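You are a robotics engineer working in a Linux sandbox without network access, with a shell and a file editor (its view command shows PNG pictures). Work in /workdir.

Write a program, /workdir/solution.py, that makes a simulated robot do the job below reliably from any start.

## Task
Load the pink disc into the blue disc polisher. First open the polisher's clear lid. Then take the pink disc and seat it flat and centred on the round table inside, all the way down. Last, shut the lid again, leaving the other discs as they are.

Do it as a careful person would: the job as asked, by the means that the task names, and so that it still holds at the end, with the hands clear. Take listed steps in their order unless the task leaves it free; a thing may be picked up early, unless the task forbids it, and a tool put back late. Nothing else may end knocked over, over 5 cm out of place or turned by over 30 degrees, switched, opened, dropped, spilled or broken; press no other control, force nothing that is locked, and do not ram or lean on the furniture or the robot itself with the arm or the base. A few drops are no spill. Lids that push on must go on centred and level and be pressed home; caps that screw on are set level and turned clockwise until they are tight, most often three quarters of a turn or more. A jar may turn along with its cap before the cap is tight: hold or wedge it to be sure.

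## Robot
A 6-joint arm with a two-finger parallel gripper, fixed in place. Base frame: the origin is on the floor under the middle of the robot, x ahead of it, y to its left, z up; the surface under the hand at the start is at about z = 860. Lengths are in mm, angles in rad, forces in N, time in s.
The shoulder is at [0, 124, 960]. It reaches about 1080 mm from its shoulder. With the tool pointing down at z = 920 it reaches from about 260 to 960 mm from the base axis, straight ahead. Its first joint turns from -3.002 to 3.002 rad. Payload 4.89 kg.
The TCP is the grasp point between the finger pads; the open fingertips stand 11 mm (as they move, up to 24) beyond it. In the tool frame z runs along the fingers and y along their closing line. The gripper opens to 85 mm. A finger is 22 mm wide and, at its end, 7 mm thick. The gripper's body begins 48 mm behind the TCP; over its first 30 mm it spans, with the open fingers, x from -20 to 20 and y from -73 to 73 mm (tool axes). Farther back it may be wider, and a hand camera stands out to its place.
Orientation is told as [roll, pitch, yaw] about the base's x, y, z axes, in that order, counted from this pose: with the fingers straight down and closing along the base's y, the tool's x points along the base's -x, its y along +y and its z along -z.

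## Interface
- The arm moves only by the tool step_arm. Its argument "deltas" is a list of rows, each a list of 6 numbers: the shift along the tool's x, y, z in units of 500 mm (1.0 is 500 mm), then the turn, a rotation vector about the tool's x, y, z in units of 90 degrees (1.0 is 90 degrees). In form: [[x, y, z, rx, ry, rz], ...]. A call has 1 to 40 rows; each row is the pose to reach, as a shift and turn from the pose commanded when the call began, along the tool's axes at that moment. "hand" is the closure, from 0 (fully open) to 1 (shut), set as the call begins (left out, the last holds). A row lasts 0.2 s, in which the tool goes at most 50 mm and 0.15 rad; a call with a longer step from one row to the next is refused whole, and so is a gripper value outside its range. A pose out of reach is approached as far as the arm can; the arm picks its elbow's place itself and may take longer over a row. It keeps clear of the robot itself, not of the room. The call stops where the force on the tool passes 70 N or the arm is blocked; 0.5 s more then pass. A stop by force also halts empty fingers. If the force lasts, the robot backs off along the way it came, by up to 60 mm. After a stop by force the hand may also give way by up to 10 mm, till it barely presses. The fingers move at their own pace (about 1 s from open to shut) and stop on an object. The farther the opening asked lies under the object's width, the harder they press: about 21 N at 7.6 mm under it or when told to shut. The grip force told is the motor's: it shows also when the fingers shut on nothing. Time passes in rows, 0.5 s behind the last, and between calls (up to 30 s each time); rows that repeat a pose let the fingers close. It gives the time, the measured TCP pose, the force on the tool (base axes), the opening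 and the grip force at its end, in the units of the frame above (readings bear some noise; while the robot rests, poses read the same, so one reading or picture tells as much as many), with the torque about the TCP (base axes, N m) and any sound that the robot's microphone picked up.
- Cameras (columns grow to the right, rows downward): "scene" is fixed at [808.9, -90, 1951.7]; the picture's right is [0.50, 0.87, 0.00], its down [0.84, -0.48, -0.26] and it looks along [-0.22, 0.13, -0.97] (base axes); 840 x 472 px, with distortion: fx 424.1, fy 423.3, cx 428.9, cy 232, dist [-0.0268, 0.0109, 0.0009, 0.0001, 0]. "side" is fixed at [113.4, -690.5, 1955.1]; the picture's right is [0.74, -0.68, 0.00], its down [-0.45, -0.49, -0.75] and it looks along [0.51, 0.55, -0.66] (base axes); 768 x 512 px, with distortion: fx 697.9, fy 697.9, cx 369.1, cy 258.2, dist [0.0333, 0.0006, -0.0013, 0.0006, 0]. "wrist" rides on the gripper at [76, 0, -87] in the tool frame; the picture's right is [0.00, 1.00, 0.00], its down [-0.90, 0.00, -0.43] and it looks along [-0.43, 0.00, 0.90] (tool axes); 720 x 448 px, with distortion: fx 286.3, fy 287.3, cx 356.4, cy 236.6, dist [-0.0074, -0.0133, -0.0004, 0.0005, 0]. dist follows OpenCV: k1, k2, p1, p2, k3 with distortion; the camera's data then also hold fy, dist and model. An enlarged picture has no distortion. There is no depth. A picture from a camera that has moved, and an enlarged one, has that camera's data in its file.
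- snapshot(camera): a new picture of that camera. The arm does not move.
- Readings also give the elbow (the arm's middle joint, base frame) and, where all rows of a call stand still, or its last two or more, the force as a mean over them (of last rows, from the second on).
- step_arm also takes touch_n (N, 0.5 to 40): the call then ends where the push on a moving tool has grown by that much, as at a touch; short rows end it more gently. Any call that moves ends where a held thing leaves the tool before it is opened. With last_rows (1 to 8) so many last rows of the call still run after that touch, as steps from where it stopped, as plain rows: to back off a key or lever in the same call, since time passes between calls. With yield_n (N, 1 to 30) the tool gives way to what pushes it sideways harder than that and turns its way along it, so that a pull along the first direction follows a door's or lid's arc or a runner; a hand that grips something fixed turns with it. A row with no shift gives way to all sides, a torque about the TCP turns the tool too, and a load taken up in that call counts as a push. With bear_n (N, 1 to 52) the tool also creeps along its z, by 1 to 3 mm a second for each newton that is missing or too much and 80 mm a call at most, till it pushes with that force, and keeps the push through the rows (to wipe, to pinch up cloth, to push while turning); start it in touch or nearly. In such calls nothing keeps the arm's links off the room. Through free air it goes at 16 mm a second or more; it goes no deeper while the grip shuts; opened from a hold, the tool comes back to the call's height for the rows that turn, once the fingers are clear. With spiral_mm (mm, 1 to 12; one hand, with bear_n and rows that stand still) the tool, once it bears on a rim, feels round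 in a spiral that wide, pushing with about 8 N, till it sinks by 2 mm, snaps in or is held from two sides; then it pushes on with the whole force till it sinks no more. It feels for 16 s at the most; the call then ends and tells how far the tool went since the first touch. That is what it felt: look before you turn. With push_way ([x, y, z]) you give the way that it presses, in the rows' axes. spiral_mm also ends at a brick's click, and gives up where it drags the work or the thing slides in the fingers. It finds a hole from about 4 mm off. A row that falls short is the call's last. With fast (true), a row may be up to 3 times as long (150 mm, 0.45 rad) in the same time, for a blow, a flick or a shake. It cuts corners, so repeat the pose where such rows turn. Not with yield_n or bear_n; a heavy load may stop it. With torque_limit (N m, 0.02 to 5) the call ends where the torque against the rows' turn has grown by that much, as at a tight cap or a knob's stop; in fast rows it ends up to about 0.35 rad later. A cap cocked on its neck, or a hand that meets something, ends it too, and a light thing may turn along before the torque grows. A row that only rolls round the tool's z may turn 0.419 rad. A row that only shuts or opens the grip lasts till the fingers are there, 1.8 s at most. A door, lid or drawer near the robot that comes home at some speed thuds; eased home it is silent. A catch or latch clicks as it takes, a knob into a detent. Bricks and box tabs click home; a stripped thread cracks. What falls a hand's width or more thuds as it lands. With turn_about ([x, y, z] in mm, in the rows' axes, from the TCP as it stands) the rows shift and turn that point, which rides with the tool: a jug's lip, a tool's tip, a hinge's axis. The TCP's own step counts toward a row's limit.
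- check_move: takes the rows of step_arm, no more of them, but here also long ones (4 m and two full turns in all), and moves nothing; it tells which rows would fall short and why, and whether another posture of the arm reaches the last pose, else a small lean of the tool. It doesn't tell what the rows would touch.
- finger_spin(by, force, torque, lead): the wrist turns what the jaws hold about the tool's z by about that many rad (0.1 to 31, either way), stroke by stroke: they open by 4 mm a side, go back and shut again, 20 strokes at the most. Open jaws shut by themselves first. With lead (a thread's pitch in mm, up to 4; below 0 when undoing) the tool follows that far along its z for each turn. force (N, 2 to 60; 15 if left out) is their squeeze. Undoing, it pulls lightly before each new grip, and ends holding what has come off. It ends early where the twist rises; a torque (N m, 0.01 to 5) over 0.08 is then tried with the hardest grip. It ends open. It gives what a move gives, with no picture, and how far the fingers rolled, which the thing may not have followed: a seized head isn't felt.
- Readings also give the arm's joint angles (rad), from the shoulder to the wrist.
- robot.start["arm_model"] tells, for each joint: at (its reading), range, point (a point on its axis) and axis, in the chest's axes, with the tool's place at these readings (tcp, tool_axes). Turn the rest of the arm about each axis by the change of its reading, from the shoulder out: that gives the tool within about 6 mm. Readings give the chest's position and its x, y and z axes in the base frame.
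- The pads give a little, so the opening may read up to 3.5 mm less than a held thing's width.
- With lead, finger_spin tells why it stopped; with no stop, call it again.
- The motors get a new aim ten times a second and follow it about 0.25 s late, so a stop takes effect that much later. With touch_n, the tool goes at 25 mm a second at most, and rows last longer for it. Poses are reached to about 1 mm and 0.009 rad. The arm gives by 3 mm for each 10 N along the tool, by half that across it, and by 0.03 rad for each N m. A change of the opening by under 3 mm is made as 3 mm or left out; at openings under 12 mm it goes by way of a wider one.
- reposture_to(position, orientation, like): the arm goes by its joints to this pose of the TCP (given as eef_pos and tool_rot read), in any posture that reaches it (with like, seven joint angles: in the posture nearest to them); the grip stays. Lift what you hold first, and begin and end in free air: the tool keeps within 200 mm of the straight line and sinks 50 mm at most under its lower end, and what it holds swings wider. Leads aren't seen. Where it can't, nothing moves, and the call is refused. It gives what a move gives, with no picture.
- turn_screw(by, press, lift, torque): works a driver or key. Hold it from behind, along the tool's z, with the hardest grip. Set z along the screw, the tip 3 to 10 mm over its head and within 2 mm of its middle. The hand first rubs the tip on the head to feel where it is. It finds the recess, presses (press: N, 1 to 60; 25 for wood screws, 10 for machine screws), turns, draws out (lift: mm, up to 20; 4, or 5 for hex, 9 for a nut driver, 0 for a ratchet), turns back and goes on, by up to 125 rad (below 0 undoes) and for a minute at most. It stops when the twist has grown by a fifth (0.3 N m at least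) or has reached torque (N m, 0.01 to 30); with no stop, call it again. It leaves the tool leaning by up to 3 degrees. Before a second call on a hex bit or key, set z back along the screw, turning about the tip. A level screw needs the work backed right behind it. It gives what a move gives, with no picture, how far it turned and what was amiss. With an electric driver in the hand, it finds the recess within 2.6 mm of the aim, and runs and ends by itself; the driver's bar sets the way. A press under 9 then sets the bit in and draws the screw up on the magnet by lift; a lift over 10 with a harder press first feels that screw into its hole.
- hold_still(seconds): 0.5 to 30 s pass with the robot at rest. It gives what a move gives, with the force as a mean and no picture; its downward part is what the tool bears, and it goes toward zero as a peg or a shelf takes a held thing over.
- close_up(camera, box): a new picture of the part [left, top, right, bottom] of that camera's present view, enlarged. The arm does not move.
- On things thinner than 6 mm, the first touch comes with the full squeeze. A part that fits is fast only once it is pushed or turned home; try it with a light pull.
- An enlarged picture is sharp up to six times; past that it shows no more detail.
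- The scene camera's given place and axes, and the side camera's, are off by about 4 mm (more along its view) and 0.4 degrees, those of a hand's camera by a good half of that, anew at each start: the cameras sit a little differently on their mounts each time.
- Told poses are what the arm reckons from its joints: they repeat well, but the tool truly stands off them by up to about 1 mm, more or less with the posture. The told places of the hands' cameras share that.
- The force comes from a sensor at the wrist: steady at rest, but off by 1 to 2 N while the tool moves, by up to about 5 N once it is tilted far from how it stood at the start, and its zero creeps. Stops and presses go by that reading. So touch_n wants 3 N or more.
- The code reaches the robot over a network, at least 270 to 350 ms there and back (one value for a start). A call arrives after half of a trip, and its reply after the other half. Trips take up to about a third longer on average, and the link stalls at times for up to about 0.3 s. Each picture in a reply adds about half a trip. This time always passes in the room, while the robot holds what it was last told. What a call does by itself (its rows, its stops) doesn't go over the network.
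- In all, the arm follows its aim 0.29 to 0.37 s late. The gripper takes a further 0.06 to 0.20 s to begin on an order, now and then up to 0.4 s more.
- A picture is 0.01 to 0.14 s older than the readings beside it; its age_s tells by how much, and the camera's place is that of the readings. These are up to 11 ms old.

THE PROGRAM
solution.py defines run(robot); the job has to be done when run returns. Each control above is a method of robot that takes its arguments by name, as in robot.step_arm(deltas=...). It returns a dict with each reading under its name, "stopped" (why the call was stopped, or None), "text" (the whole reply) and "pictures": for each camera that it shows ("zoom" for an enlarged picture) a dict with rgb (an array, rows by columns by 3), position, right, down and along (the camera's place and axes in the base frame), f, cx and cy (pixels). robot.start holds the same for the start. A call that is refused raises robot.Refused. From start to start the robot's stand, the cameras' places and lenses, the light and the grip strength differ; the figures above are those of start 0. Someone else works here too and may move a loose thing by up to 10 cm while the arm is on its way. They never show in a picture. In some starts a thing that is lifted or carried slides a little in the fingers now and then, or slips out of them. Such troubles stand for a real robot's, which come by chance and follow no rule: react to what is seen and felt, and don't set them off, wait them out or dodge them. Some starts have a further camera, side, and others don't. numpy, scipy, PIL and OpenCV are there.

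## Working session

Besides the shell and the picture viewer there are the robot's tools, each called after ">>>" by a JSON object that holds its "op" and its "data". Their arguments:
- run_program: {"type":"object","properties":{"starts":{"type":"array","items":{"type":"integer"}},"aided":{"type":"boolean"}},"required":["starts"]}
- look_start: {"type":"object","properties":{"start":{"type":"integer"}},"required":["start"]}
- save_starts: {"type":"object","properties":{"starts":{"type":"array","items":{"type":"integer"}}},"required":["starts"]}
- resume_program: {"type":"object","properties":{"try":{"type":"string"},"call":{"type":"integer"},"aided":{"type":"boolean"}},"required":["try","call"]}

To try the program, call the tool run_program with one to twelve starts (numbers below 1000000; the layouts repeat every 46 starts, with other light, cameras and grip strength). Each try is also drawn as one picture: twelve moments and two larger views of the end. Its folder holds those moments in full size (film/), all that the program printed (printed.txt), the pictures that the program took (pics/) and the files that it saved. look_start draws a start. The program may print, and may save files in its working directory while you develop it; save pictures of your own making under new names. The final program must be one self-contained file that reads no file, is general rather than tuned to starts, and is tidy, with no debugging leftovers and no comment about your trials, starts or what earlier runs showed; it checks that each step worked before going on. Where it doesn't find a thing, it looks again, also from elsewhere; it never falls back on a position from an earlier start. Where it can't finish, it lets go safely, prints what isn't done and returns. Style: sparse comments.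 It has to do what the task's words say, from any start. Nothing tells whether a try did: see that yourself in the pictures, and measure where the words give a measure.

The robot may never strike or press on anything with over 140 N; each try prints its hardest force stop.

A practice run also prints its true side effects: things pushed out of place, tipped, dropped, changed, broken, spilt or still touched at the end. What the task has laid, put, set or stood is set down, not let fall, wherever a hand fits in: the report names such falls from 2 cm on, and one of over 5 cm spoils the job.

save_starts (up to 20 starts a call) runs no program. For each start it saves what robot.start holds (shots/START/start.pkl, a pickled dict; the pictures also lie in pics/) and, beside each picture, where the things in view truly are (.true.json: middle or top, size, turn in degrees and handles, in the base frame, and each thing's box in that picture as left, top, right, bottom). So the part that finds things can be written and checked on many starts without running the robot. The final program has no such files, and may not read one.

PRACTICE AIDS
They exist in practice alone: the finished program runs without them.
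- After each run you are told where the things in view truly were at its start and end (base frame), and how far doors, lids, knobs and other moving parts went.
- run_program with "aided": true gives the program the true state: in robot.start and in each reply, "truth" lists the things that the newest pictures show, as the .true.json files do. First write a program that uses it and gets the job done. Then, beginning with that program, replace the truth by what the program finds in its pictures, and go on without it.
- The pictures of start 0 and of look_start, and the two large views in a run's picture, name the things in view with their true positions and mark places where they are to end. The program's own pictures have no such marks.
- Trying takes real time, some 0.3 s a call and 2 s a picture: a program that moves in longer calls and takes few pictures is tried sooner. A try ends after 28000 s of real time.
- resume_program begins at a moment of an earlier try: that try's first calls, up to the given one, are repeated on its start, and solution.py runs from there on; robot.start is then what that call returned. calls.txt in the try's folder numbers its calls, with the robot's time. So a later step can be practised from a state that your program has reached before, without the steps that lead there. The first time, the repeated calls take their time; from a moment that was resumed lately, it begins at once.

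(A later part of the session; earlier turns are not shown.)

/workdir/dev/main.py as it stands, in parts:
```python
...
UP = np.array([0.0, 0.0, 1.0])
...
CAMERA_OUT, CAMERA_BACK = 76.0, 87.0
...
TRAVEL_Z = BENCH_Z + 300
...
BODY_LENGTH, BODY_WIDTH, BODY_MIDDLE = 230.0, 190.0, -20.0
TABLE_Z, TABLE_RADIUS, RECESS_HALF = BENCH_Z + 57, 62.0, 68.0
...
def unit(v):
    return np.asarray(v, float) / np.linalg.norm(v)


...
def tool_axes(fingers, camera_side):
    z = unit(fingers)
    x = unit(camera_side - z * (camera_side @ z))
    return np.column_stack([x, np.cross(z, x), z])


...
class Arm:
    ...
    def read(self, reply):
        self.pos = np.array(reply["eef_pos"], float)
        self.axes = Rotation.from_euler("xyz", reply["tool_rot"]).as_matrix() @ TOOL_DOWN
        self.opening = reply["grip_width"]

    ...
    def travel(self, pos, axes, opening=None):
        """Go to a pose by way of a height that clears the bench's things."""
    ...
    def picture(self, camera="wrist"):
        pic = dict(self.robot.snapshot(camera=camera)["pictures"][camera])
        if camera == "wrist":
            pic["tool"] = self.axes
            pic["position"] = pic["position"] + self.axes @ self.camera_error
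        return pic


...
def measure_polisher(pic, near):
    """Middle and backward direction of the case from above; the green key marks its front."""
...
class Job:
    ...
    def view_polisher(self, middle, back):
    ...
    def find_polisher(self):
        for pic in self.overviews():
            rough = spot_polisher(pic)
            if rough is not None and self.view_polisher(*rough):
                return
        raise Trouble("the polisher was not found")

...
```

```bash
cd /workdir; ls; ls dev runs; cat dev/main.py
```

```text
dev
lst.py
pics
runs
shots
solution.py
start0
dev:
e1.py
e10.py
e2.py
e3.py
e4.py
e5.py
e6.py
e7.py
e8.py
e9.py
hook.py
ik.py
lib.py
main.py
mont.py
ortho.py
vis0.py

runs:
004_start5
005_start5
006_start5
007_start5
008_start5
009_start1
009_start2
009_start3
009_start4
009_start5
009_start6
009_start7
009_start8
010_start6
011_start6
012_start6
013_start6
014_start1
"""Open the disc polisher, lay the pink disc on its table and shut the lid."""
import cv2
import numpy as np
from scipy.optimize import least_squares
from scipy.spatial.transform import Rotation

UP = np.array([0.0, 0.0, 1.0])
TOOL_DOWN = np.diag([-1.0, 1.0, -1.0])
CAMERA_OUT, CAMERA_BACK = 76.0, 87.0

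BENCH_Z = 860.0
TRAVEL_Z = BENCH_Z + 300

# The polisher; places are (towards its back, up) from the middle of the table's top.
BODY_LENGTH, BODY_WIDTH, BODY_MIDDLE = 230.0, 190.0, -20.0
TABLE_Z, TABLE_RADIUS, RECESS_HALF = BENCH_Z + 57, 62.0, 68.0
HINGE, BAR = (79.0, 20.0), (-64.0, 49.0)
LID_OPEN = 99.0

DISC_RADIUS, LABEL_RADIUS, DISC_THICKNESS = 60.0, 58.8, 2.0
RACKED_Z = BENCH_Z + 66
GRIP_DEPTH = 42.0
CENTRED = 2.5


class Trouble(Exception):
    """A step did not work."""


# ---------------------------------------------------------------- geometry

def unit(v):
    return np.asarray(v, float) / np.linalg.norm(v)


def level(v):
    return unit([v[0], v[1], 0.0])


def tilted(start, towards, degrees):
    return start * np.cos(np.radians(degrees)) + towards * np.sin(np.radians(degrees))


def tool_axes(fingers, camera_side):
    z = unit(fingers)
    x = unit(camera_side - z * (camera_side @ z))
    return np.column_stack([x, np.cross(z, x), z])


def fingertip(opening):
    """How far the fingertips stand beyond the TCP at this opening."""
    return np.sqrt(57.15 ** 2 - (opening / 2 - 5.3) ** 2) - 32.9


def yaw_and_lean(axes):
    turn = Rotation.from_matrix(axes @ TOOL_DOWN)
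    q = turn.as_quat(canonical=True)
    yaw = 2 * np.arctan2(q[2], q[3])
    return yaw, (Rotation.from_rotvec(-yaw * UP) * turn).as_rotvec()


def between(start, end, mm):
    """Poses up to end, in steps that fit a row; the yaw never passes the wrist's stop."""
    (yaw0, lean0), (yaw1, lean1) = yaw_and_lean(start[1]), yaw_and_lean(end[1])
    angle = np.hypot(yaw1 - yaw0, np.linalg.norm(lean1 - lean0))
    count = max(1, int(np.ceil(max(np.linalg.norm(end[0] - start[0]) / mm, angle / 0.12))))
    for k in np.arange(1, count + 1) / count:
        turn = (Rotation.from_rotvec((yaw0 + k * (yaw1 - yaw0)) * UP)
                * Rotation.from_rotvec(lean0 + k * (lean1 - lean0)))
        yield start[0] + k * (end[0] - start[0]), turn.as_matrix() @ TOOL_DOWN


# ---------------------------------------------------------------- arm

class Arm:
    def __init__(self, robot):
        self.robot = robot
        self.camera_error = np.zeros(3)
        self.read(robot.start)
        self.aim = self.pos, self.axes

    def read(self, reply):
        self.pos = np.array(reply["eef_pos"], float)
        self.axes = Rotation.from_euler("xyz", reply["tool_rot"]).as_matrix() @ TOOL_DOWN
        self.opening = reply["grip_width"]

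    def deltas(self, rows):
        pos, axes = self.aim
        return [[*map(float, axes.T @ (p - pos) / 500),
                 *map(float, Rotation.from_matrix(axes.T @ a).as_rotvec() / (np.pi / 2))]
                for p, a in rows]

    def rows(self, path, mm):
        rows = [self.aim]
        for pose in path:
            rows += between(rows[-1], pose, mm)
        return rows[1:]

    def attempt(self, *path, mm=35.0, opening=None, touch=None, bearing=False):
        """Follow the poses; False if the arm was stopped or fell short."""
        options = {}
        if opening is not None:
            options["hand"] = float(np.clip(1 - opening / 85, 0, 1))
        if touch is not None:
            options["touch_n"] = touch
        rows = self.rows(path, mm)
        batch = 20 if touch is None else 40
        for i in range(0, len(rows), batch):
            part = rows[i:i + batch]
            reply = self.robot.step_arm(deltas=self.deltas(part), **options)
            self.read(reply)
            pos, axes = part[-1]
            if reply["stopped"] or np.linalg.norm(self.pos - pos) > 7:
                self.aim = self.pos, self.axes
                return False
            if not bearing:
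                # Moves are relative, so draw the reckoned aim towards the readings.
                gap = Rotation.from_matrix(self.axes @ axes.T).as_rotvec()
                pos, axes = (pos + self.pos) / 2, Rotation.from_rotvec(gap / 2).as_matrix() @ axes
            self.aim = pos, axes
        return True

    def move(self, *path, **options):
        if not self.attempt(*path, **options):
            raise Trouble("the arm was stopped on its way")

    def grip(self, opening, bearing=False):
        self.attempt(self.aim, opening=opening, bearing=bearing)

    def travel(self, pos, axes, opening=None):
        """Go to a pose by way of a height that clears the bench's things."""
        here, now = self.aim
        height = max(TRAVEL_Z, pos[2])
        path = [(np.r_[pos[:2], height], axes), (pos, axes)]
        if here[2] < TRAVEL_Z - 10:
            path.insert(0, (np.r_[here[:2], TRAVEL_Z], now))
        self.move(*path, opening=opening)

    def reaches(self, *path):
        reply = self.robot.check_move(deltas=self.deltas(path))
        return "every row is in reach" in reply["text"]

    def picture(self, camera="wrist"):
        pic = dict(self.robot.snapshot(camera=camera)["pictures"][camera])
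        if camera == "wrist":
            pic["tool"] = self.axes
            pic["position"] = pic["position"] + self.axes @ self.camera_error
        return pic


# ---------------------------------------------------------------- vision

def lens(pic):
    matrix = np.array([[pic["f"], 0, pic["cx"]], [0, pic.get("fy", pic["f"]), pic["cy"]], [0, 0, 1]])
    dist = pic.get("dist")
    return matrix, np.zeros(5) if dist is None else np.asarray(dist, float)


def camera_axes(pic):
    return np.column_stack([pic["right"], pic["down"], pic["along"]])


def project(pic, points):
    """Pixels of these points; those far out of view come out negative."""
    matrix, (k1, k2, p1, p2, k3) = lens(pic)
    local = (points - pic["position"]) @ camera_axes(pic)
    seen = local[..., 2] > 0.5 * np.linalg.norm(local, axis=-1)
    depth = np.where(seen, local[..., 2], np.inf)
    x, y = local[..., 0] / depth, local[..., 1] / depth
    r = x * x + y * y
    gain = 1 + r * (k1 + r * (k2 + r * k3))
    x, y = (x * gain + 2 * p1 * x * y + p2 * (r + 2 * x * x),
            y * gain + p1 * (r + 2 * y * y) + 2 * p2 * x * y)
    pixels = np.stack([x, y], -1) * matrix.diagonal()[:2] + matrix[:2, 2]
    return np.where(seen[..., None], pixels, -9)


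def undistort(pic, pixels):
    return cv2.undistortPoints(np.asarray(pixels, float).reshape(-1, 1, 2), *lens(pic))[:, 0]


def at_height(pic, pixel, z):
    ray = camera_axes(pic) @ np.r_[undistort(pic, pixel)[0], 1]
    return pic["position"] + ray * (z - pic["position"][2]) / min(ray[2], -1e-3)


def colour_mask(pic, colour):
    r, g, b = np.moveaxis(cv2.GaussianBlur(np.asarray(pic["rgb"], np.float32), (0, 0), 0.7), 2, 0)
    if colour == "blue":
        mask = (b > 1.2 * r + 3) & (b > 1.1 * g)
    elif colour == "green":
        mask = (g > 1.2 * r + 5) & (g > 1.15 * b + 5)
    elif colour == "yellow":
        mask = (g - b > 0.22 * r + 4) & (g > 0.68 * r) & (r > 0.8 * g)
    else:
        mask = (r - g > 0.2 * r + 8) & (b - g > -0.05 * r) & (r > 1.12 * b)
    return mask.astype(np.uint8)


def blobs(mask, least):
    """The pixels of each connected patch, largest first."""
    count, labels, stats, _ = cv2.connectedComponentsWithStats(mask)
    order = 1 + np.argsort(-stats[1:, cv2.CC_STAT_AREA])
    return [np.argwhere(labels == i)[:, ::-1] for i in order[:8] if stats[i, cv2.CC_STAT_AREA] >= least]


def plan_view(pic, colour, middle, half, step):
    """A colour's mask mapped onto a level square, and that square's points."""
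    span = np.arange(-half, half + step / 2, step)
    x, y = np.meshgrid(span, span)
    points = middle + np.stack([x, y, 0 * x], -1)
    pixels = project(pic, points).astype(np.float32)
    mask = colour_mask(pic, colour).astype(np.float32)
    return cv2.remap(mask, pixels[..., 0], pixels[..., 1], cv2.INTER_LINEAR), points


def spot_polisher(pic):
    """The rough middle and backward direction of the blue case, or None."""
    view, points = plan_view(pic, "blue", np.array([300, 0, TABLE_Z + 8]), 800, 5)
    x, y = np.meshgrid(np.arange(-190, 191, 5.0), np.arange(-190, 191, 5.0))
    best, found = 0.4, None
    for yaw in np.radians(np.arange(0, 360, 6)):
        along, across = x * np.cos(yaw) + y * np.sin(yaw), y * np.cos(yaw) - x * np.sin(yaw)
        outside = np.maximum(abs(along) - BODY_LENGTH / 2, abs(across) - BODY_WIDTH / 2)
        deck = (outside < 0) & (np.maximum(abs(along + BODY_MIDDLE), abs(across)) > RECESS_HALF + 10)
        around = (outside > 10) & (outside < 45)
        kernel = (deck / deck.sum() - 0.7 * around / around.sum()).astype(np.float32)
        score = cv2.filter2D(view, -1, kernel, borderType=cv2.BORDER_CONSTANT)
        peak = np.unravel_index(score.argmax(), score.shape)
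        if score[peak] > best:
            best, found = score[peak], (points[peak], np.array([np.cos(yaw), np.sin(yaw), 0]))
    return found


def measure_polisher(pic, near):
    """Middle and backward direction of the case from above; the green key marks its front."""
    middle, half = np.r_[near[:2], TABLE_Z + 8], 220
    view, _ = plan_view(pic, "blue", middle, half, 1)
    case = blobs(cv2.morphologyEx((view > 0.5).astype(np.uint8), cv2.MORPH_OPEN, np.ones((3, 3))), 5000)
    if not case:
        return None
    corners = cv2.boxPoints(cv2.minAreaRect(case[0].astype(np.float32))) - half
    short, long = sorted([corners[1] - corners[0], corners[2] - corners[1]], key=np.linalg.norm)
    if abs(np.linalg.norm(long) - BODY_LENGTH) > 18 or abs(np.linalg.norm(short) - BODY_WIDTH) > 18:
        return None
    centre, back = np.r_[corners.mean(0), 0], level(long)
    view, _ = plan_view(pic, "green", middle, half, 1)
    for patch in blobs((view > 0.5).astype(np.uint8), 100):
        key = np.r_[patch.mean(0) - half, 0] - centre
        if 70 < abs(key @ back) < 112 and 30 < abs(np.cross(key, back)[2]) < 75:
            return middle + centre, -np.sign(key @ back) * back
    return None


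def outline(pic, pixels):
    """A patch's outline, as the camera's place and the normals of planes that touch it."""
    hull = cv2.convexHull(pixels.astype(np.int32))[:, 0]
    angles = np.linspace(0, 2 * np.pi, 60, endpoint=False)
    ways = np.column_stack([np.cos(angles), np.sin(angles)])
    reach = undistort(pic, hull) @ ways.T
    ends = hull[reach.argmax(0)]
    inside = ((ends > 1) & (ends < np.array(pic["rgb"].shape[1::-1]) - 2)).all(1)
    normals = np.column_stack([ways, -reach.max(0)])[inside] @ camera_axes(pic).T
    return pic["position"], normals / np.linalg.norm(normals, axis=1, keepdims=True)


def overhang(view, centre, normal, radius):
    """How far a circle sticks out through each plane of an outline."""
    eye, planes = view
    return planes @ (centre - eye) + radius * np.sqrt(np.maximum(1 - (planes @ normal) ** 2, 1e-9))


def fit_standing(views, centre, normal):
    """Centre, label normal and fit quality of a disc that stands partly hidden in the rack."""
    def pose(p):
        return p[:3], tilted(np.array([np.cos(p[3]), np.sin(p[3]), 0]), UP, np.degrees(p[4]))

    def misses(p):
        return np.concatenate([overhang(view, *pose(p), LABEL_RADIUS) for view in views])

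    def residuals(p, scale):
        miss = misses(p)
        # Where the disc is hidden it sticks out of its outline, which must cost little.
        miss = np.where(miss > 0, scale * np.tanh(miss / scale), miss / np.sqrt(1 + abs(miss) / 2))
        return np.r_[miss, (p[2] - RACKED_Z) / 2, (p[3] - yaw) * 2, p[4] * 10]

    yaw = np.arctan2(normal[1], normal[0])
    fit = np.r_[centre, yaw, 0]
    for scale in (8, 3, 1.2):
        fit = least_squares(residuals, fit, args=(scale,), x_scale=[1, 1, 1, 0.02, 0.02]).x
    return *pose(fit), np.mean(abs(misses(fit)) < 1.5)


def patch_near(pic, colour, centre, radius, least=150):
    """The largest patch of a colour within the image of a ball, or None."""
    eye = centre - pic["position"]
    right = unit(np.cross(eye, pic["down"]))
    down = unit(np.cross(eye, right))
    rim = np.array([centre + radius * tilted(right, down, a) for a in range(0, 360, 15)])
    pixels = project(pic, rim)
    pixels = pixels[(pixels != -9).any(1)]
    if len(pixels) < 3:
        return None
    mask = colour_mask(pic, colour)
    mask &= cv2.fillConvexPoly(np.zeros_like(mask), cv2.convexHull(pixels.astype(np.int32)), 1)
    found = blobs(cv2.morphologyEx(mask, cv2.MORPH_OPEN, np.ones((2, 2)), anchor=(0, 0)), least)
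    return found[0] if found else None


# ---------------------------------------------------------------- the job

class Job:
    def __init__(self, robot):
        self.robot = robot
        self.arm = Arm(robot)
        self.table = self.back = self.left = None
        self.lid_angle = 0.0

    # ---- finding the polisher

    def overviews(self):
        yield from self.robot.start["pictures"].values()
        for bearing in (0, 45, -45, 90, -90):
            out = tilted(np.array([1.0, 0, 0]), np.array([0, 1.0, 0]), bearing)
            self.arm.travel(500 * out + UP * (TRAVEL_Z + 130), tool_axes(-UP, -out), opening=85)
            yield self.arm.picture("scene")
            yield self.arm.picture()

    def view_polisher(self, middle, back):
        for _ in range(3):
            side = np.cross(UP, back)
            side = -side if side[0] > 0.8 else side
            pos = np.r_[middle[:2], TRAVEL_Z] - 36 * side
            self.arm.travel(pos, tool_axes(-UP, side), opening=85)
            found = measure_polisher(self.arm.picture(), middle)
            if found is None:
                return False
            shift = np.linalg.norm((found[0] - middle)[:2])
            middle, back = found
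            if shift < 25:
                self.table = np.r_[(middle - BODY_MIDDLE * back)[:2], TABLE_Z]
                self.back, self.left = back, np.cross(UP, back)
                return True
        return False

    def find_polisher(self):
        for pic in self.overviews():
            rough = spot_polisher(pic)
            if rough is not None and self.view_polisher(*rough):
                return
        raise Trouble("the polisher was not found")

    # ---- the lid

    def at_bar(self, angle, away=0.0):
        """The hand on the lid's bar, which rolls in the pads. Its sideways lean saves reach."""
        swing = Rotation.from_rotvec(np.radians(angle) * self.left)
        bar = (self.table + HINGE[0] * self.back + HINGE[1] * UP
               + swing.apply((BAR[0] - HINGE[0]) * self.back + (BAR[1] - HINGE[1]) * UP))
        fingers = tilted(tilted(self.back, -UP, 55 + 0.37 * angle), -self.left, 28)
        return bar - (14 + away) * fingers, tool_axes(fingers, self.left)

    def has_bar(self):
        return 5 < self.arm.opening < 11.5

    def take_bar(self, angle):
        arm = self.arm
        if arm.attempt(self.at_bar(angle), mm=5, touch=6):
            arm.grip(4, bearing=True)
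            if self.has_bar():
                return True
        self.leave_bar(angle)
        return False

    def leave_bar(self, angle):
        self.arm.grip(21, bearing=True)
        self.arm.move(self.at_bar(angle, 45), mm=10)

    def swing_lid(self, start, end):
        angles = np.linspace(start, end, int(abs(end - start) / 3) + 2)[1:]
        return self.arm.attempt(*map(self.at_bar, angles), bearing=True) and self.has_bar()

    def before_open_lid(self):
        pos, axes = self.at_bar(self.lid_angle, 45)
        return pos - 130 * self.back, axes

    def open_lid(self):
        arm = self.arm
        for _ in range(3):
            arm.move(self.at_bar(0, 130), self.at_bar(0, 28), opening=21)
            if self.take_bar(0):
                break
            arm.move(self.at_bar(0, 130))
            self.view_polisher(self.table + BODY_MIDDLE * self.back, self.back)
        else:
            raise Trouble("the lid's handle could not be gripped")
        followed = self.swing_lid(0, LID_OPEN)
        bar = arm.pos + 14 * arm.axes[:, 2]
        self.lid_angle = self.angle_of(bar)
        self.leave_bar(self.lid_angle)
        arm.move(self.before_open_lid())
        if not followed and self.lid_angle < 85:
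            raise Trouble("the lid did not open")
        self.measure_table()
        self.lid_angle = self.angle_of(bar)

    def angle_of(self, bar):
        spoke = bar - self.table - HINGE[0] * self.back - HINGE[1] * UP
        shut = np.arctan2(BAR[1] - HINGE[1], HINGE[0] - BAR[0])
        return np.degrees(np.arctan2(spoke[2], -spoke @ self.back) - shut)

    def shut_lid(self):
        arm = self.arm
        arm.move(self.before_open_lid(), self.at_bar(self.lid_angle, 45), opening=21)
        for change in (0, 2, -3, -6):
            arm.move(self.at_bar(self.lid_angle + change, 40))
            if self.take_bar(self.lid_angle + change):
                break
        else:
            raise Trouble("the open lid's handle could not be gripped")
        followed = self.swing_lid(self.lid_angle + change, 3)
        if followed:
            arm.attempt(self.at_bar(0), self.at_bar(-1), mm=1.5, touch=6, bearing=True)
        self.lid_angle = self.angle_of(arm.pos + 14 * arm.axes[:, 2])
        shut = followed and self.has_bar() and self.lid_angle < 1.5
        self.leave_bar(max(self.lid_angle, 0))
        arm.move(self.at_bar(max(self.lid_angle, 0), 200))
        if not shut:
            raise Trouble("the lid did not shut")

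    # ---- the table

    def view_table(self, side, colour, opening=None):
        """Look straight down into the recess; gives the picture and a colour's outline."""
        pos = self.table + 125 * UP - (CAMERA_OUT - 30) * side
        self.arm.move((pos, tool_axes(-UP, side)), opening=opening)
        pic = self.arm.picture()
        patch = patch_near(pic, colour, self.table, RECESS_HALF + 12, least=3000)
        return pic, None if patch is None else outline(pic, patch)

    def measure_table(self):
        """Views from opposite sides give the table's middle and the hand camera's own error."""
        arm, looks = self.arm, []
        for side in (self.left, -self.left):
            arm.move((self.table - 60 * self.back + 190 * UP, tool_axes(-UP, side)))
            looks.append(self.view_table(side, "yellow"))
            arm.move((self.table - 60 * self.back + 190 * UP, tool_axes(-UP, side)))
        if any(view is None for _, view in looks):
            raise Trouble("the table is not in sight")

        def residuals(p):
            return np.concatenate([
                overhang((eye + pic["tool"] @ p[2:], planes), np.r_[p[:2], TABLE_Z], UP, TABLE_RADIUS)
                for pic, (eye, planes) in looks])

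        fit = least_squares(residuals, np.r_[self.table[:2], 0, 0, 0], loss="soft_l1", f_scale=0.5)
        if np.median(abs(fit.fun)) > 1.2 or np.linalg.norm(fit.x[2:]) > 14:
            raise Trouble("the table could not be measured")
        self.table = np.r_[fit.x[:2], TABLE_Z]
        arm.camera_error = arm.camera_error + fit.x[2:]

    # ---- taking the disc

    def search_disc(self):
        """Rough poses of pink discs, seen from the bench's front."""
        for across, ahead in ((-220, -300), (-50, -380), (-380, -380), (150, -280)):
            pose = (np.r_[(self.table + across * self.left + ahead * self.back)[:2], TRAVEL_Z],
                    tool_axes(tilted(-UP, self.back, 10), -self.back))
            if not self.arm.reaches(pose):
                continue
            self.arm.travel(*pose, opening=24)
            pic = self.arm.picture()
            for patch in blobs(colour_mask(pic, "pink"), 150):
                top = at_height(pic, patch.mean(0), RACKED_Z + 25)
                if np.linalg.norm(top[:2]) > 1100:
                    continue
                centre, normal, quality = fit_standing([outline(pic, patch)], top - 25 * UP, -self.back)
                if quality > 0.3 and abs(centre[2] - RACKED_Z) < 45:
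                    yield centre, normal

    def grasp_axes(self, centre, normal):
        """Fingers in the disc's plane, leaning towards the robot only if reach asks for it."""
        side = np.cross(UP, level(normal))
        for camera_side in (side, -side):
            for lean in (0, 15, 30):
                axes = tool_axes(tilted(-UP, side * np.sign(side @ centre), lean), camera_side)
                pos = centre - GRIP_DEPTH * axes[:, 2]
                if self.arm.reaches((pos + 150 * UP, axes), (pos, axes)):
                    return axes
        raise Trouble("the pink disc is out of reach")

    def locate_disc(self, centre, normal):
        """The disc's pose from two close views, the last just before the grasp; None if unsure."""
        arm = self.arm
        for _ in range(4):
            axes = self.grasp_axes(centre, normal)
            views, guess = [], centre
            for ahead, above in ((110, 150), (35, 118)):
                arm.move((centre + ahead * level(normal) + above * UP - 20 * axes[:, 0], axes))
                pic = arm.picture()
                patch = patch_near(pic, "pink", centre, 150)
                if patch is None:
                    return None
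                views.append(outline(pic, patch))
                centre, normal, quality = fit_standing(views, centre, normal)
            if quality > 0.35 and np.linalg.norm(centre - guess) < 15:
                return centre, normal, axes
        return None

    def holds_disc(self):
        return 0.5 < self.arm.opening < 5

    def pull_disc(self, centre, normal, axes):
        """Grip the disc deep by its faces and draw it out of its slot."""
        arm = self.arm
        # It leans in its slot; the grip stands it upright.
        face = level(normal)
        centre = centre - normal * DISC_THICKNESS / 2 + face * normal[2] * 35
        fingers = axes[:, 2] - face * (axes[:, 2] @ face)
        axes = tool_axes(fingers, axes[:, 0] - face * (axes[:, 0] @ face))
        pos = centre - GRIP_DEPTH * axes[:, 2]
        clear = (pos + 75 * UP, axes)
        arm.move(clear, opening=24)
        if arm.attempt((pos, axes), mm=5, touch=4):
            arm.grip(0)
            if (self.holds_disc() and arm.attempt((pos + 50 * UP, axes), mm=12) and self.holds_disc()
                    and arm.attempt((pos + 160 * UP, axes), mm=25) and self.holds_disc()):
                return True
        if arm.pos[2] < clear[0][2]:
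            arm.grip(24)
            arm.move(clear, mm=15)
        return False

    def take_disc(self):
        for centre, normal in self.search_disc():
            found = self.locate_disc(centre, normal)
            if found is not None:
                return self.pull_disc(*found)
        raise Trouble("the pink disc was not found")

    # ---- laying the disc in

    def lay_disc(self):
        """Stand the disc on the table, tip it, and let it down on the lower finger.

        The hand cannot lie level in the recess, but one finger fits into a corner of it."""
        arm = self.arm
        inward = unit(self.back + self.left)
        side = np.cross(UP, inward)

        def fingers(pitch):
            return tilted(inward, -UP, pitch)

        def by_rim(forward, height, pitch, length):
            rim = self.table + forward * inward + height * UP
            return rim - length * fingers(pitch), tool_axes(fingers(pitch), side)

        def by_finger(forward, height, pitch, opening):
            axes = tool_axes(fingers(pitch), side)
            tip = self.table + forward * inward + height * UP
            return tip - fingertip(opening) * axes[:, 2] + opening / 2 * axes[:, 1], axes

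        length = GRIP_DEPTH + DISC_RADIUS
        if not (arm.attempt(by_rim(10, 115, 90, length), by_rim(10, 40, 90, length)) and self.holds_disc()):
            return False
        # The disc may have slid in the fingers: the touch tells how far it stands out.
        if arm.attempt(by_rim(10, -8, 90, length), mm=2, touch=4):
            return False
        if not self.holds_disc():
            return False
        length = arm.pos[2] - TABLE_Z

        landing, pitch = 54.0, 45.0
        tipping = [by_rim(10 + (landing - 10) * k, 3, 90 + (pitch - 90) * k, length)
                   for k in np.linspace(0, 1, 11)]
        arm.attempt(*tipping, by_rim(landing, 1.2, pitch, length))
        arm.grip(8)

        def under_rim(slope, pitch, overlap, opening):
            tip = (np.array([landing, 0]) + 2 * DISC_RADIUS * tilted(np.array([-1, 0]), np.array([0, 1]), slope)
                   + overlap * tilted(np.array([1, 0]), np.array([0, -1]), pitch))
            return by_finger(*tip, pitch, opening)

        overlap = min(14.0, 2 * DISC_RADIUS + fingertip(0) - length)
        arm.move(under_rim(pitch - 2, pitch, overlap, 8), mm=5)
        arm.grip(32)
        arm.move(under_rim(25, 47, overlap, 32), under_rim(15, 50, overlap, 32),
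                 by_finger(-57, 9, 58, 32), by_finger(-60.5, 3.5, 72, 32), mm=4)
        arm.move(by_finger(-66, 3.5, 72, 32), mm=2)
        arm.move(by_finger(-72, 30, 72, 32), by_rim(0, 0, 90, 125))
        return True

    def disc_offset(self):
        """How far the disc lies from the table's middle; None unless it lies flat on it."""
        _, view = self.view_table(-unit(self.back - self.left), "pink", opening=32)
        if view is None:
            return None
        fit = least_squares(lambda p: overhang(view, p, UP, LABEL_RADIUS), self.table, loss="soft_l1", f_scale=0.5)
        offset = fit.x - self.table - DISC_THICKNESS * UP
        if np.median(abs(fit.fun)) > 1 or abs(offset[2]) > 5:
            return None
        return np.r_[offset[:2], 0]

    def nudge_disc(self, offset):
        """From the nearest corner, push the disc's rim in until the finger meets the table's."""
        arm = self.arm
        corners = [unit(a * self.back + b * self.left) for a in (1, -1) for b in (1, -1)]
        corner = max(corners, key=lambda c: c @ offset)
        side = np.cross(UP, corner)
        axes = tool_axes(tilted(-UP, corner, 25), -side * np.sign(side @ self.back))
        inner_edge = fingertip(0) * axes[:, 2] - 7 * tilted(corner, UP, 25)

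        def at(radius, height):
            return self.table + radius * corner + height * UP - inner_edge, axes

        start = min(DISC_RADIUS + offset @ corner + 5.5, 70.5)
        arm.move(at(30, 90), at(start, 25), opening=0)
        if arm.attempt(at(start, -3), mm=3, touch=4):
            arm.attempt(at(TABLE_RADIUS - 1, -3), mm=0.7, touch=3)
            arm.move((arm.pos + 2 * corner, axes))
        arm.move((arm.pos + 30 * UP, axes), at(30, 90))

    def load_disc(self):
        for _ in range(6):
            if self.take_disc() and self.lay_disc():
                break
        else:
            raise Trouble("the pink disc kept slipping")
        offset = self.disc_offset()
        for _ in range(4):
            if offset is None or np.linalg.norm(offset) < CENTRED:
                break
            self.nudge_disc(offset)
            offset = self.disc_offset()
        if offset is None:
            raise Trouble("the pink disc does not lie flat on the table")


def run(robot):
    job = Job(robot)
    steps = [("open the lid", job.find_polisher), ("open the lid", job.open_lid),
             ("seat the disc", job.load_disc), ("shut the lid", job.shut_lid)]
    for name, step in steps:
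        try:
            step()
        except (Trouble, robot.Refused) as trouble:
            print("Not done:", name, trouble)
            return
```

```bash
cd /workdir; cat dev/hook.py; cut -c1-220 runs/014_start1/log.txt
```

```text
# ---- development hook
import builtins as _b, inspect as _i, pickle as _pk
np.set_printoptions(precision=1, suppress=True, linewidth=200)
def _log(*a):
    with open('log.txt','a') as f: _b.print(*a,file=f)
class _Proxy:
    def __init__(s,r): s.r=r; s.start=r.start; s.Refused=r.Refused; s.n=0
    def __getattr__(s,name):
        def call(**kw):
            rep=getattr(s.r,name)(**kw); s.n+=1
            who=[f.function for f in _i.stack()[1:6] if f.function not in('attempt','move','grip','travel','picture','reaches','wrapped')][0]
            if name=='step_arm':
                _log(s.n,who,rep['t'],np.array(rep['eef_pos']),'f',np.array(rep['force']),'w',rep['grip_width'],'q6',rep['joint angles'][-1],(rep['stopped'] or '')[:70],[l for l in rep['text'].split('\n') if 'sound' in l or 'hear' in l or 'short' in l] or '')
            elif name=='check_move':
                if 'every row' not in rep['text']: _log(s.n,who,rep['text'][:300])
            elif 'truth' in rep and rep['truth']:
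                _log(s.n,who,'truth',[(t['centre'],t.get('tilt'),t.get('yaw')) for t in rep['truth'] if t['name']=='disc'][:1],[t['now'] for t in rep['truth'] if t['name']=='disc polisher lid'])
            return rep
        return call
def _wrap(f,name,extra=None):
    def wrapped(*a,**k):
        r=f(*a,**k); _log('   >>',name,r,extra(a[0]) if extra else ''); return r
    return wrapped
fit_standing=_wrap(fit_standing,'fit_standing'); measure_polisher=_wrap(measure_polisher,'measure_polisher')
Job.measure_table=_wrap(Job.measure_table,'measure_table',lambda j:(j.table,j.arm.camera_error))
Job.view_polisher=_wrap(Job.view_polisher,'view_polisher',lambda j:(j.table,np.degrees(np.arctan2(j.back[1],j.back[0])) if j.back is not None else 0))
for _n in ('disc_offset','pull_disc','lay_disc','take_bar'): setattr(Job,_n,_wrap(getattr(Job,_n),_n))
for _n in ('open_lid','shut_lid'): setattr(Job,_n,_wrap(getattr(Job,_n),_n,lambda j:j.lid_angle))
_run=run
def run(robot): _run(_Proxy(robot))
1 view_polisher 4.0 [ 808.2  148.4 1158.9] f [0.1 0.1 1.5] w 85.3 q6 0.853  
2 view_polisher truth [([868.0, -122.0, 926.0], 93, -45.0)] [-0.0]
   >> measure_polisher (array([773.5, 179.1, 925. ]), array([0.7, 0.7, 0. ])) 
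   >> view_polisher True (array([787.7, 193.2, 917. ]), np.float64(44.66881358473708))
3 open_lid 7.7 [713.2 147.4 997.1] f [-1.7  0.4  1.2] w 21.1 q6 0.969  
4 take_bar 9.9 [732.8 148.5 975.7] f [-1.7 -0.5  0.8] w 21.1 q6 0.969  
5 take_bar 11.7 [732.  148.  976.2] f [-5.4 -2.7  0.9] w 7.5 q6 0.976  
   >> take_bar True 
6 swing_lid 16.7 [ 800.7  216.5 1084.2] f [-2.9  3.5 -4.5] w 8.2 q6 0.99  
7 swing_lid 20.5 [ 875.8  288.4 1086. ] f [-4.7 -2.2 -8.6] w 8.2 q6 1.056  
8 leave_bar 21.9 [ 876.   288.6 1087.3] f [-0.9 -0.1  0.3] w 21.1 q6 1.047  
9 leave_bar 23.9 [ 861.1  304.2 1127. ] f [-0.7 -0.4  0.2] w 21.1 q6 1.072  
10 open_lid 25.7 [ 768.8  213.2 1125.9] f [-0.9 -0.1  0.2] w 21.1 q6 0.974  
11 measure_table 27.7 [ 744.8  150.9 1107.4] f [-0.2  0.3  0.4] w 21.1 q6 0.815  
12 view_table 29.4 [ 819.7  160.5 1041.6] f [-0.6 -0.2  0.1] w 21.1 q6 0.826  
13 view_table truth [([868.0, -122.0, 926.0], 93, -45.0)] [98.8]
14 measure_table 31.5 [ 744.8  151.1 1106.5] f [-0.1  0.1  0.8] w 21.1 q6 0.815  
15 measure_table 36.4 [ 744.9  151.2 1106.9] f [-1.1 -0.7 -0.2] w 21.1 q6 -1.506  
16 measure_table 38.9 [ 745.5  151.2 1106.9] f [-0.8 -0.9  0.3] w 21.1 q6 -2.321  
17 view_table 40.5 [ 755.4  226.1 1041.8] f [-0.2 -0.5  0.3] w 21.1 q6 -2.224  
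18 view_table truth [([868.0, -122.0, 926.0], 93, -45.0)] [98.8]
19 measure_table 42.7 [ 745.1  150.2 1107.6] f [-0.5 -0.1  0. ] w 21.1 q6 -2.328  
   >> measure_table None (array([788.1, 192.9, 917. ]), array([-0.4, -2. ,  2.8]))
   >> open_lid None 98.65813770844503
21 search_disc 47.5 [ 729.4 -174.8 1159.9] f [-0.8  0.5  1.1] w 24.1 q6 -1.29  
22 search_disc truth [([868.0, -122.0, 926.0], 93, -45.0)] [98.8]
   >> fit_standing (array([ 869.6, -119.9,  924.1]), array([-0.7, -0.7, -0.1]), np.float64(0.8166666666666667)) 
24 locate_disc 52.2 [ 776.8 -182.8 1074. ] f [-0.7 -0.7  1. ] w 24.1 q6 -2.78  
25 locate_disc truth [([868.0, -122.0, 926.0], 93, -45.0)] [98.8]
   >> fit_standing (array([ 868.4, -120.8,  924. ]), array([-0.7, -0.7, -0. ]), np.float64(0.9166666666666666)) 
26 locate_disc 54.3 [ 828.8 -130.7 1042.1] f [-0.9 -0.2  0. ] w 24.1 q6 -2.695  
27 locate_disc truth [([868.0, -122.0, 926.0], 93, -45.0)] [98.8]
   >> fit_standing (array([ 868.1, -120.6,  923.5]), array([-0.7, -0.7, -0. ]), np.float64(0.95)) 
28 pull_disc 56.3 [ 870.3 -118.9 1040.2] f [-0.7 -0.5  0.1] w 24.1 q6 -2.663  
29 pull_disc 60.3 [ 870.1 -118.9  965.8] f [-0.7  0.   0.6] w 24.1 q6 -2.658  
30 pull_disc 61.9 [ 870.1 -118.9  966. ] f [-0.6 -0.4  0.4] w 1.7 q6 -2.658  
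31 pull_disc 64.0 [ 869.9 -118.7 1014.8] f [-0.4 -1.   0. ] w 1.7 q6 -2.658  
32 pull_disc 66.2 [ 870.4 -118.4 1126.1] f [-0.8  0.1 -1.6] w 1.7 q6 -2.658  
   >> pull_disc True 
33 lay_disc 71.2 [ 786.6  202.4 1133.6] f [-0.1  0.  -0.2] w 1.7 q6 0.094  
34 lay_disc 72.8 [ 787.7  202.8 1059.4] f [-0.3 -0.1 -0.4] w 1.7 q6 0.101  
35 lay_disc 78.6 [ 788.   202.9 1016.7] f [-1.1  0.2  1.4] w 1.7 q6 0.101 stopped in row 24: the force on the tool changed by as much as was ask 
36 lay_disc 82.0 [788.1 176.4 988.8] f [-1.1 -1.5  1.6] w 1.7 q6 -0.25  
37 lay_disc 83.9 [788.1 176.4 988.8] f [-1.  -1.7  1.6] w 8.2 q6 -0.25  
38 lay_disc 86.3 [ 787.8  154.5 1008.9] f [-0.8 -1.3  2.3] w 8.2 q6 -0.281  
39 lay_disc 87.8 [ 788.   154.4 1008.7] f [-0.7 -1.2  1.7] w 32.0 q6 -0.279  
40 lay_disc 92.8 [787.9 140.2 947.8] f [-0.4 -0.4  0.7] w 32.0 q6 -0.099  
41 lay_disc 94.4 [787.9 134.8 948. ] f [-0.9 -0.2  0.7] w 32.0 q6 -0.103  
42 lay_disc 96.4 [ 787.7  193.3 1041.3] f [-1.  -0.6  0.3] w 32.0 q6 0.091  
   >> lay_disc True 
43 view_table 97.8 [ 834.2  192.5 1042.1] f [-0.3  0.  -0.4] w 32.0 q6 0.084  
44 view_table truth [([787.0, 192.0, 918.0], 0, 180.0)] [98.9]
   >> disc_offset [-0.3  0.2  0. ] 
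45 shut_lid 101.7 [ 861.   304.5 1126. ] f [-0.7  0.5  0.1] w 20.7 q6 1.07  
46 shut_lid 102.9 [ 863.2  302.6 1121.4] f [-1.6 -0.4  0.4] w 20.7 q6 1.065  
47 take_bar 105.5 [ 875.8  288.5 1086.2] f [-1.6 -0.4  0.1] w 20.7 q6 1.042  
48 take_bar 107.1 [ 875.4  288.2 1086.2] f [-0.4  0.2  0.8] w 8.2 q6 1.045  
   >> take_bar True 
49 swing_lid 112.2 [ 770.2  184.6 1061.3] f [-1.9  0.3  1.9] w 8.2 q6 0.967  
50 swing_lid 115.6 [734.2 149.  983.8] f [-3.1  1.3  1.3] w 8.2 q6 0.967  
51 shut_lid 118.2 [732.5 147.5 974. ] f [-3.7  0.4  4. ] w 8.2 q6 0.974  
52 leave_bar 119.8 [733.1 147.1 972.9] f [-1.4 -0.4  1.7] w 21.1 q6 0.972  
53 leave_bar 121.8 [ 702.2  146.2 1008.1] f [-1.3 -0.3  0.4] w 21.1 q6 0.969  
54 shut_lid 123.8 [ 594.6  142.5 1119.9] f [-0.7 -0.9  0.7] w 21.1 q6 0.963  
   >> shut_lid None -0.8380518910411664
```

```bash
cd /workdir; ls runs/014_start1 runs/014_start1/pics runs/014_start1/film; cat runs/014_start1/calls.txt | head -5
```

```text
runs/014_start1:
calls.txt
film
film.png
log.txt
pics
printed.txt
solution.py

runs/014_start1/film:
00_0s.png
01_17s.png
02_22s.png
03_36s.png
04_48s.png
05_60s.png
06_66s.png
07_79s.png
08_93s.png
09_106s.png
10_112s.png
11_124s.png

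runs/014_start1/pics:
000_scene.json
000_scene.png
000_side.json
000_side.png
000_wrist.json
000_wrist.png
002_wrist.json
002_wrist.png
017_wrist.json
017_wrist.png
023_wrist.json
023_wrist.png
028_wrist.json
028_wrist.png
032_wrist.json
032_wrist.png
035_wrist.json
035_wrist.png
059_wrist.json
059_wrist.png
1 4.0 s step_arm
2 4.5 s snapshot
3 7.7 s step_arm
4 9.9 s step_arm
5 11.7 s step_arm
```

View /workdir/runs/014_start1/film.png

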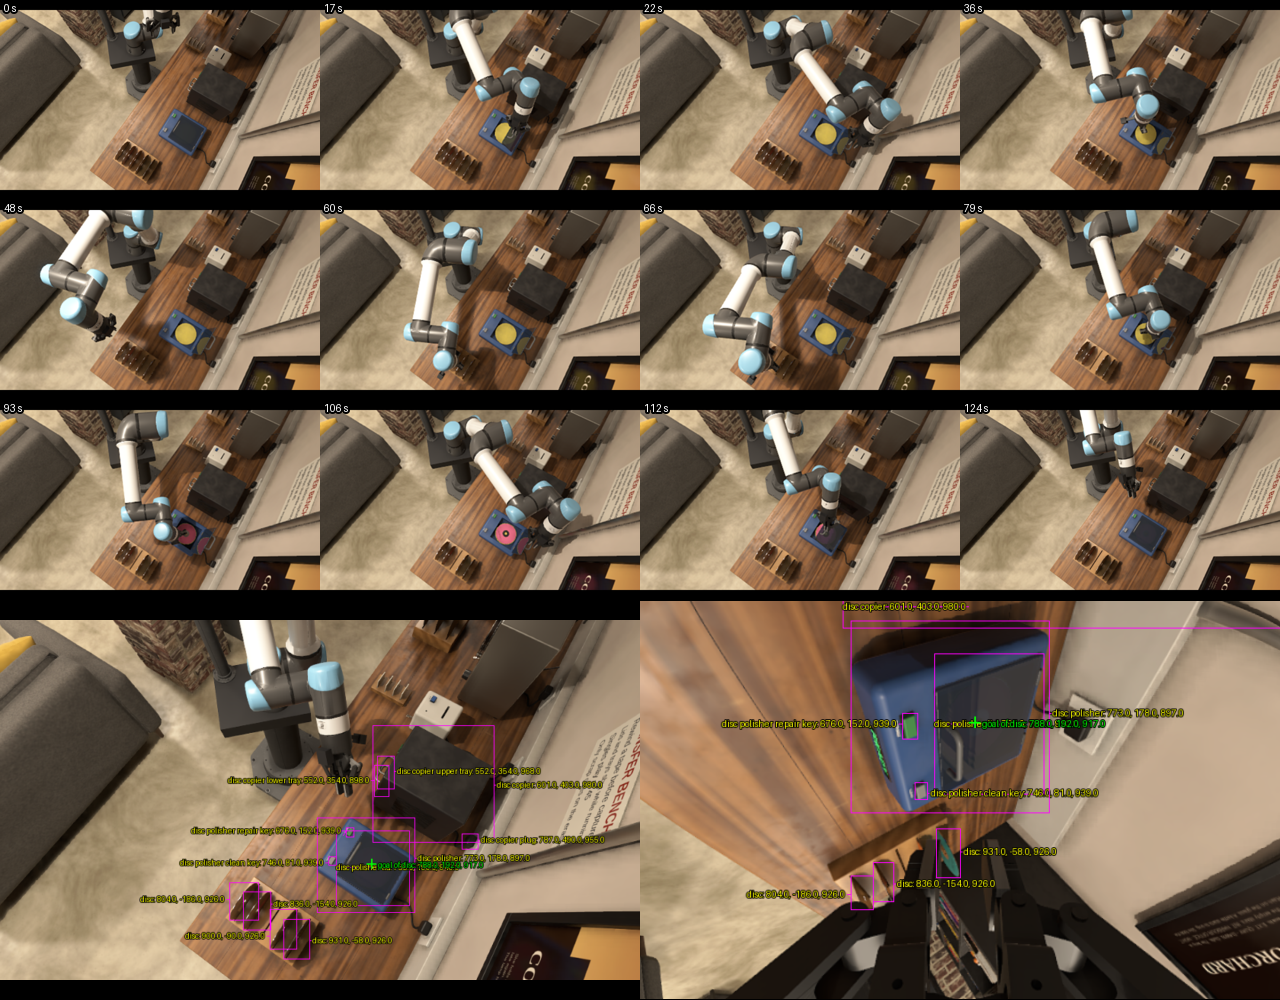

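```bash
cd /workdir/dev; python3 - <<'E'
s=open('main.py').read()
old=s[s.index("    def view_polisher(self, middle, back):"):s.index("    def find_polisher(self):")]
new='''    def view_polisher(self, middle, back):
        """Look from opposite sides; the mean of two views is free of the hand camera's error."""
        centred = False
        for turn in (-1, 1, -1, 1, -1):
            side = turn * np.cross(UP, back)
            self.arm.travel(np.r_[middle[:2], TRAVEL_Z] - 36 * side, tool_axes(-UP, side), opening=85)
            found = measure_polisher(self.arm.picture(), middle)
            if found is None:
                return False
            shift = np.linalg.norm((found[0] - middle)[:2])
            if centred and shift < 18:
                self.back = unit(back + found[1])
                self.left = np.cross(UP, self.back)
                self.table = np.r_[((middle + found[0]) / 2 - BODY_MIDDLE * self.back)[:2], TABLE_Z]
                return True
            (middle, back), centred = found, shift < 30
        return False

'''
s=s.replace(old,new).replace("LID_OPEN = 99.0","LID_OPEN = 97.0").replace("CAMERA_OUT, CAMERA_BACK = 76.0, 87.0","CAMERA_OUT = 76.0")
open('main.py','w').write(s)
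E
cat main.py hook.py > ../solution.py
```

```text
(no output)
```

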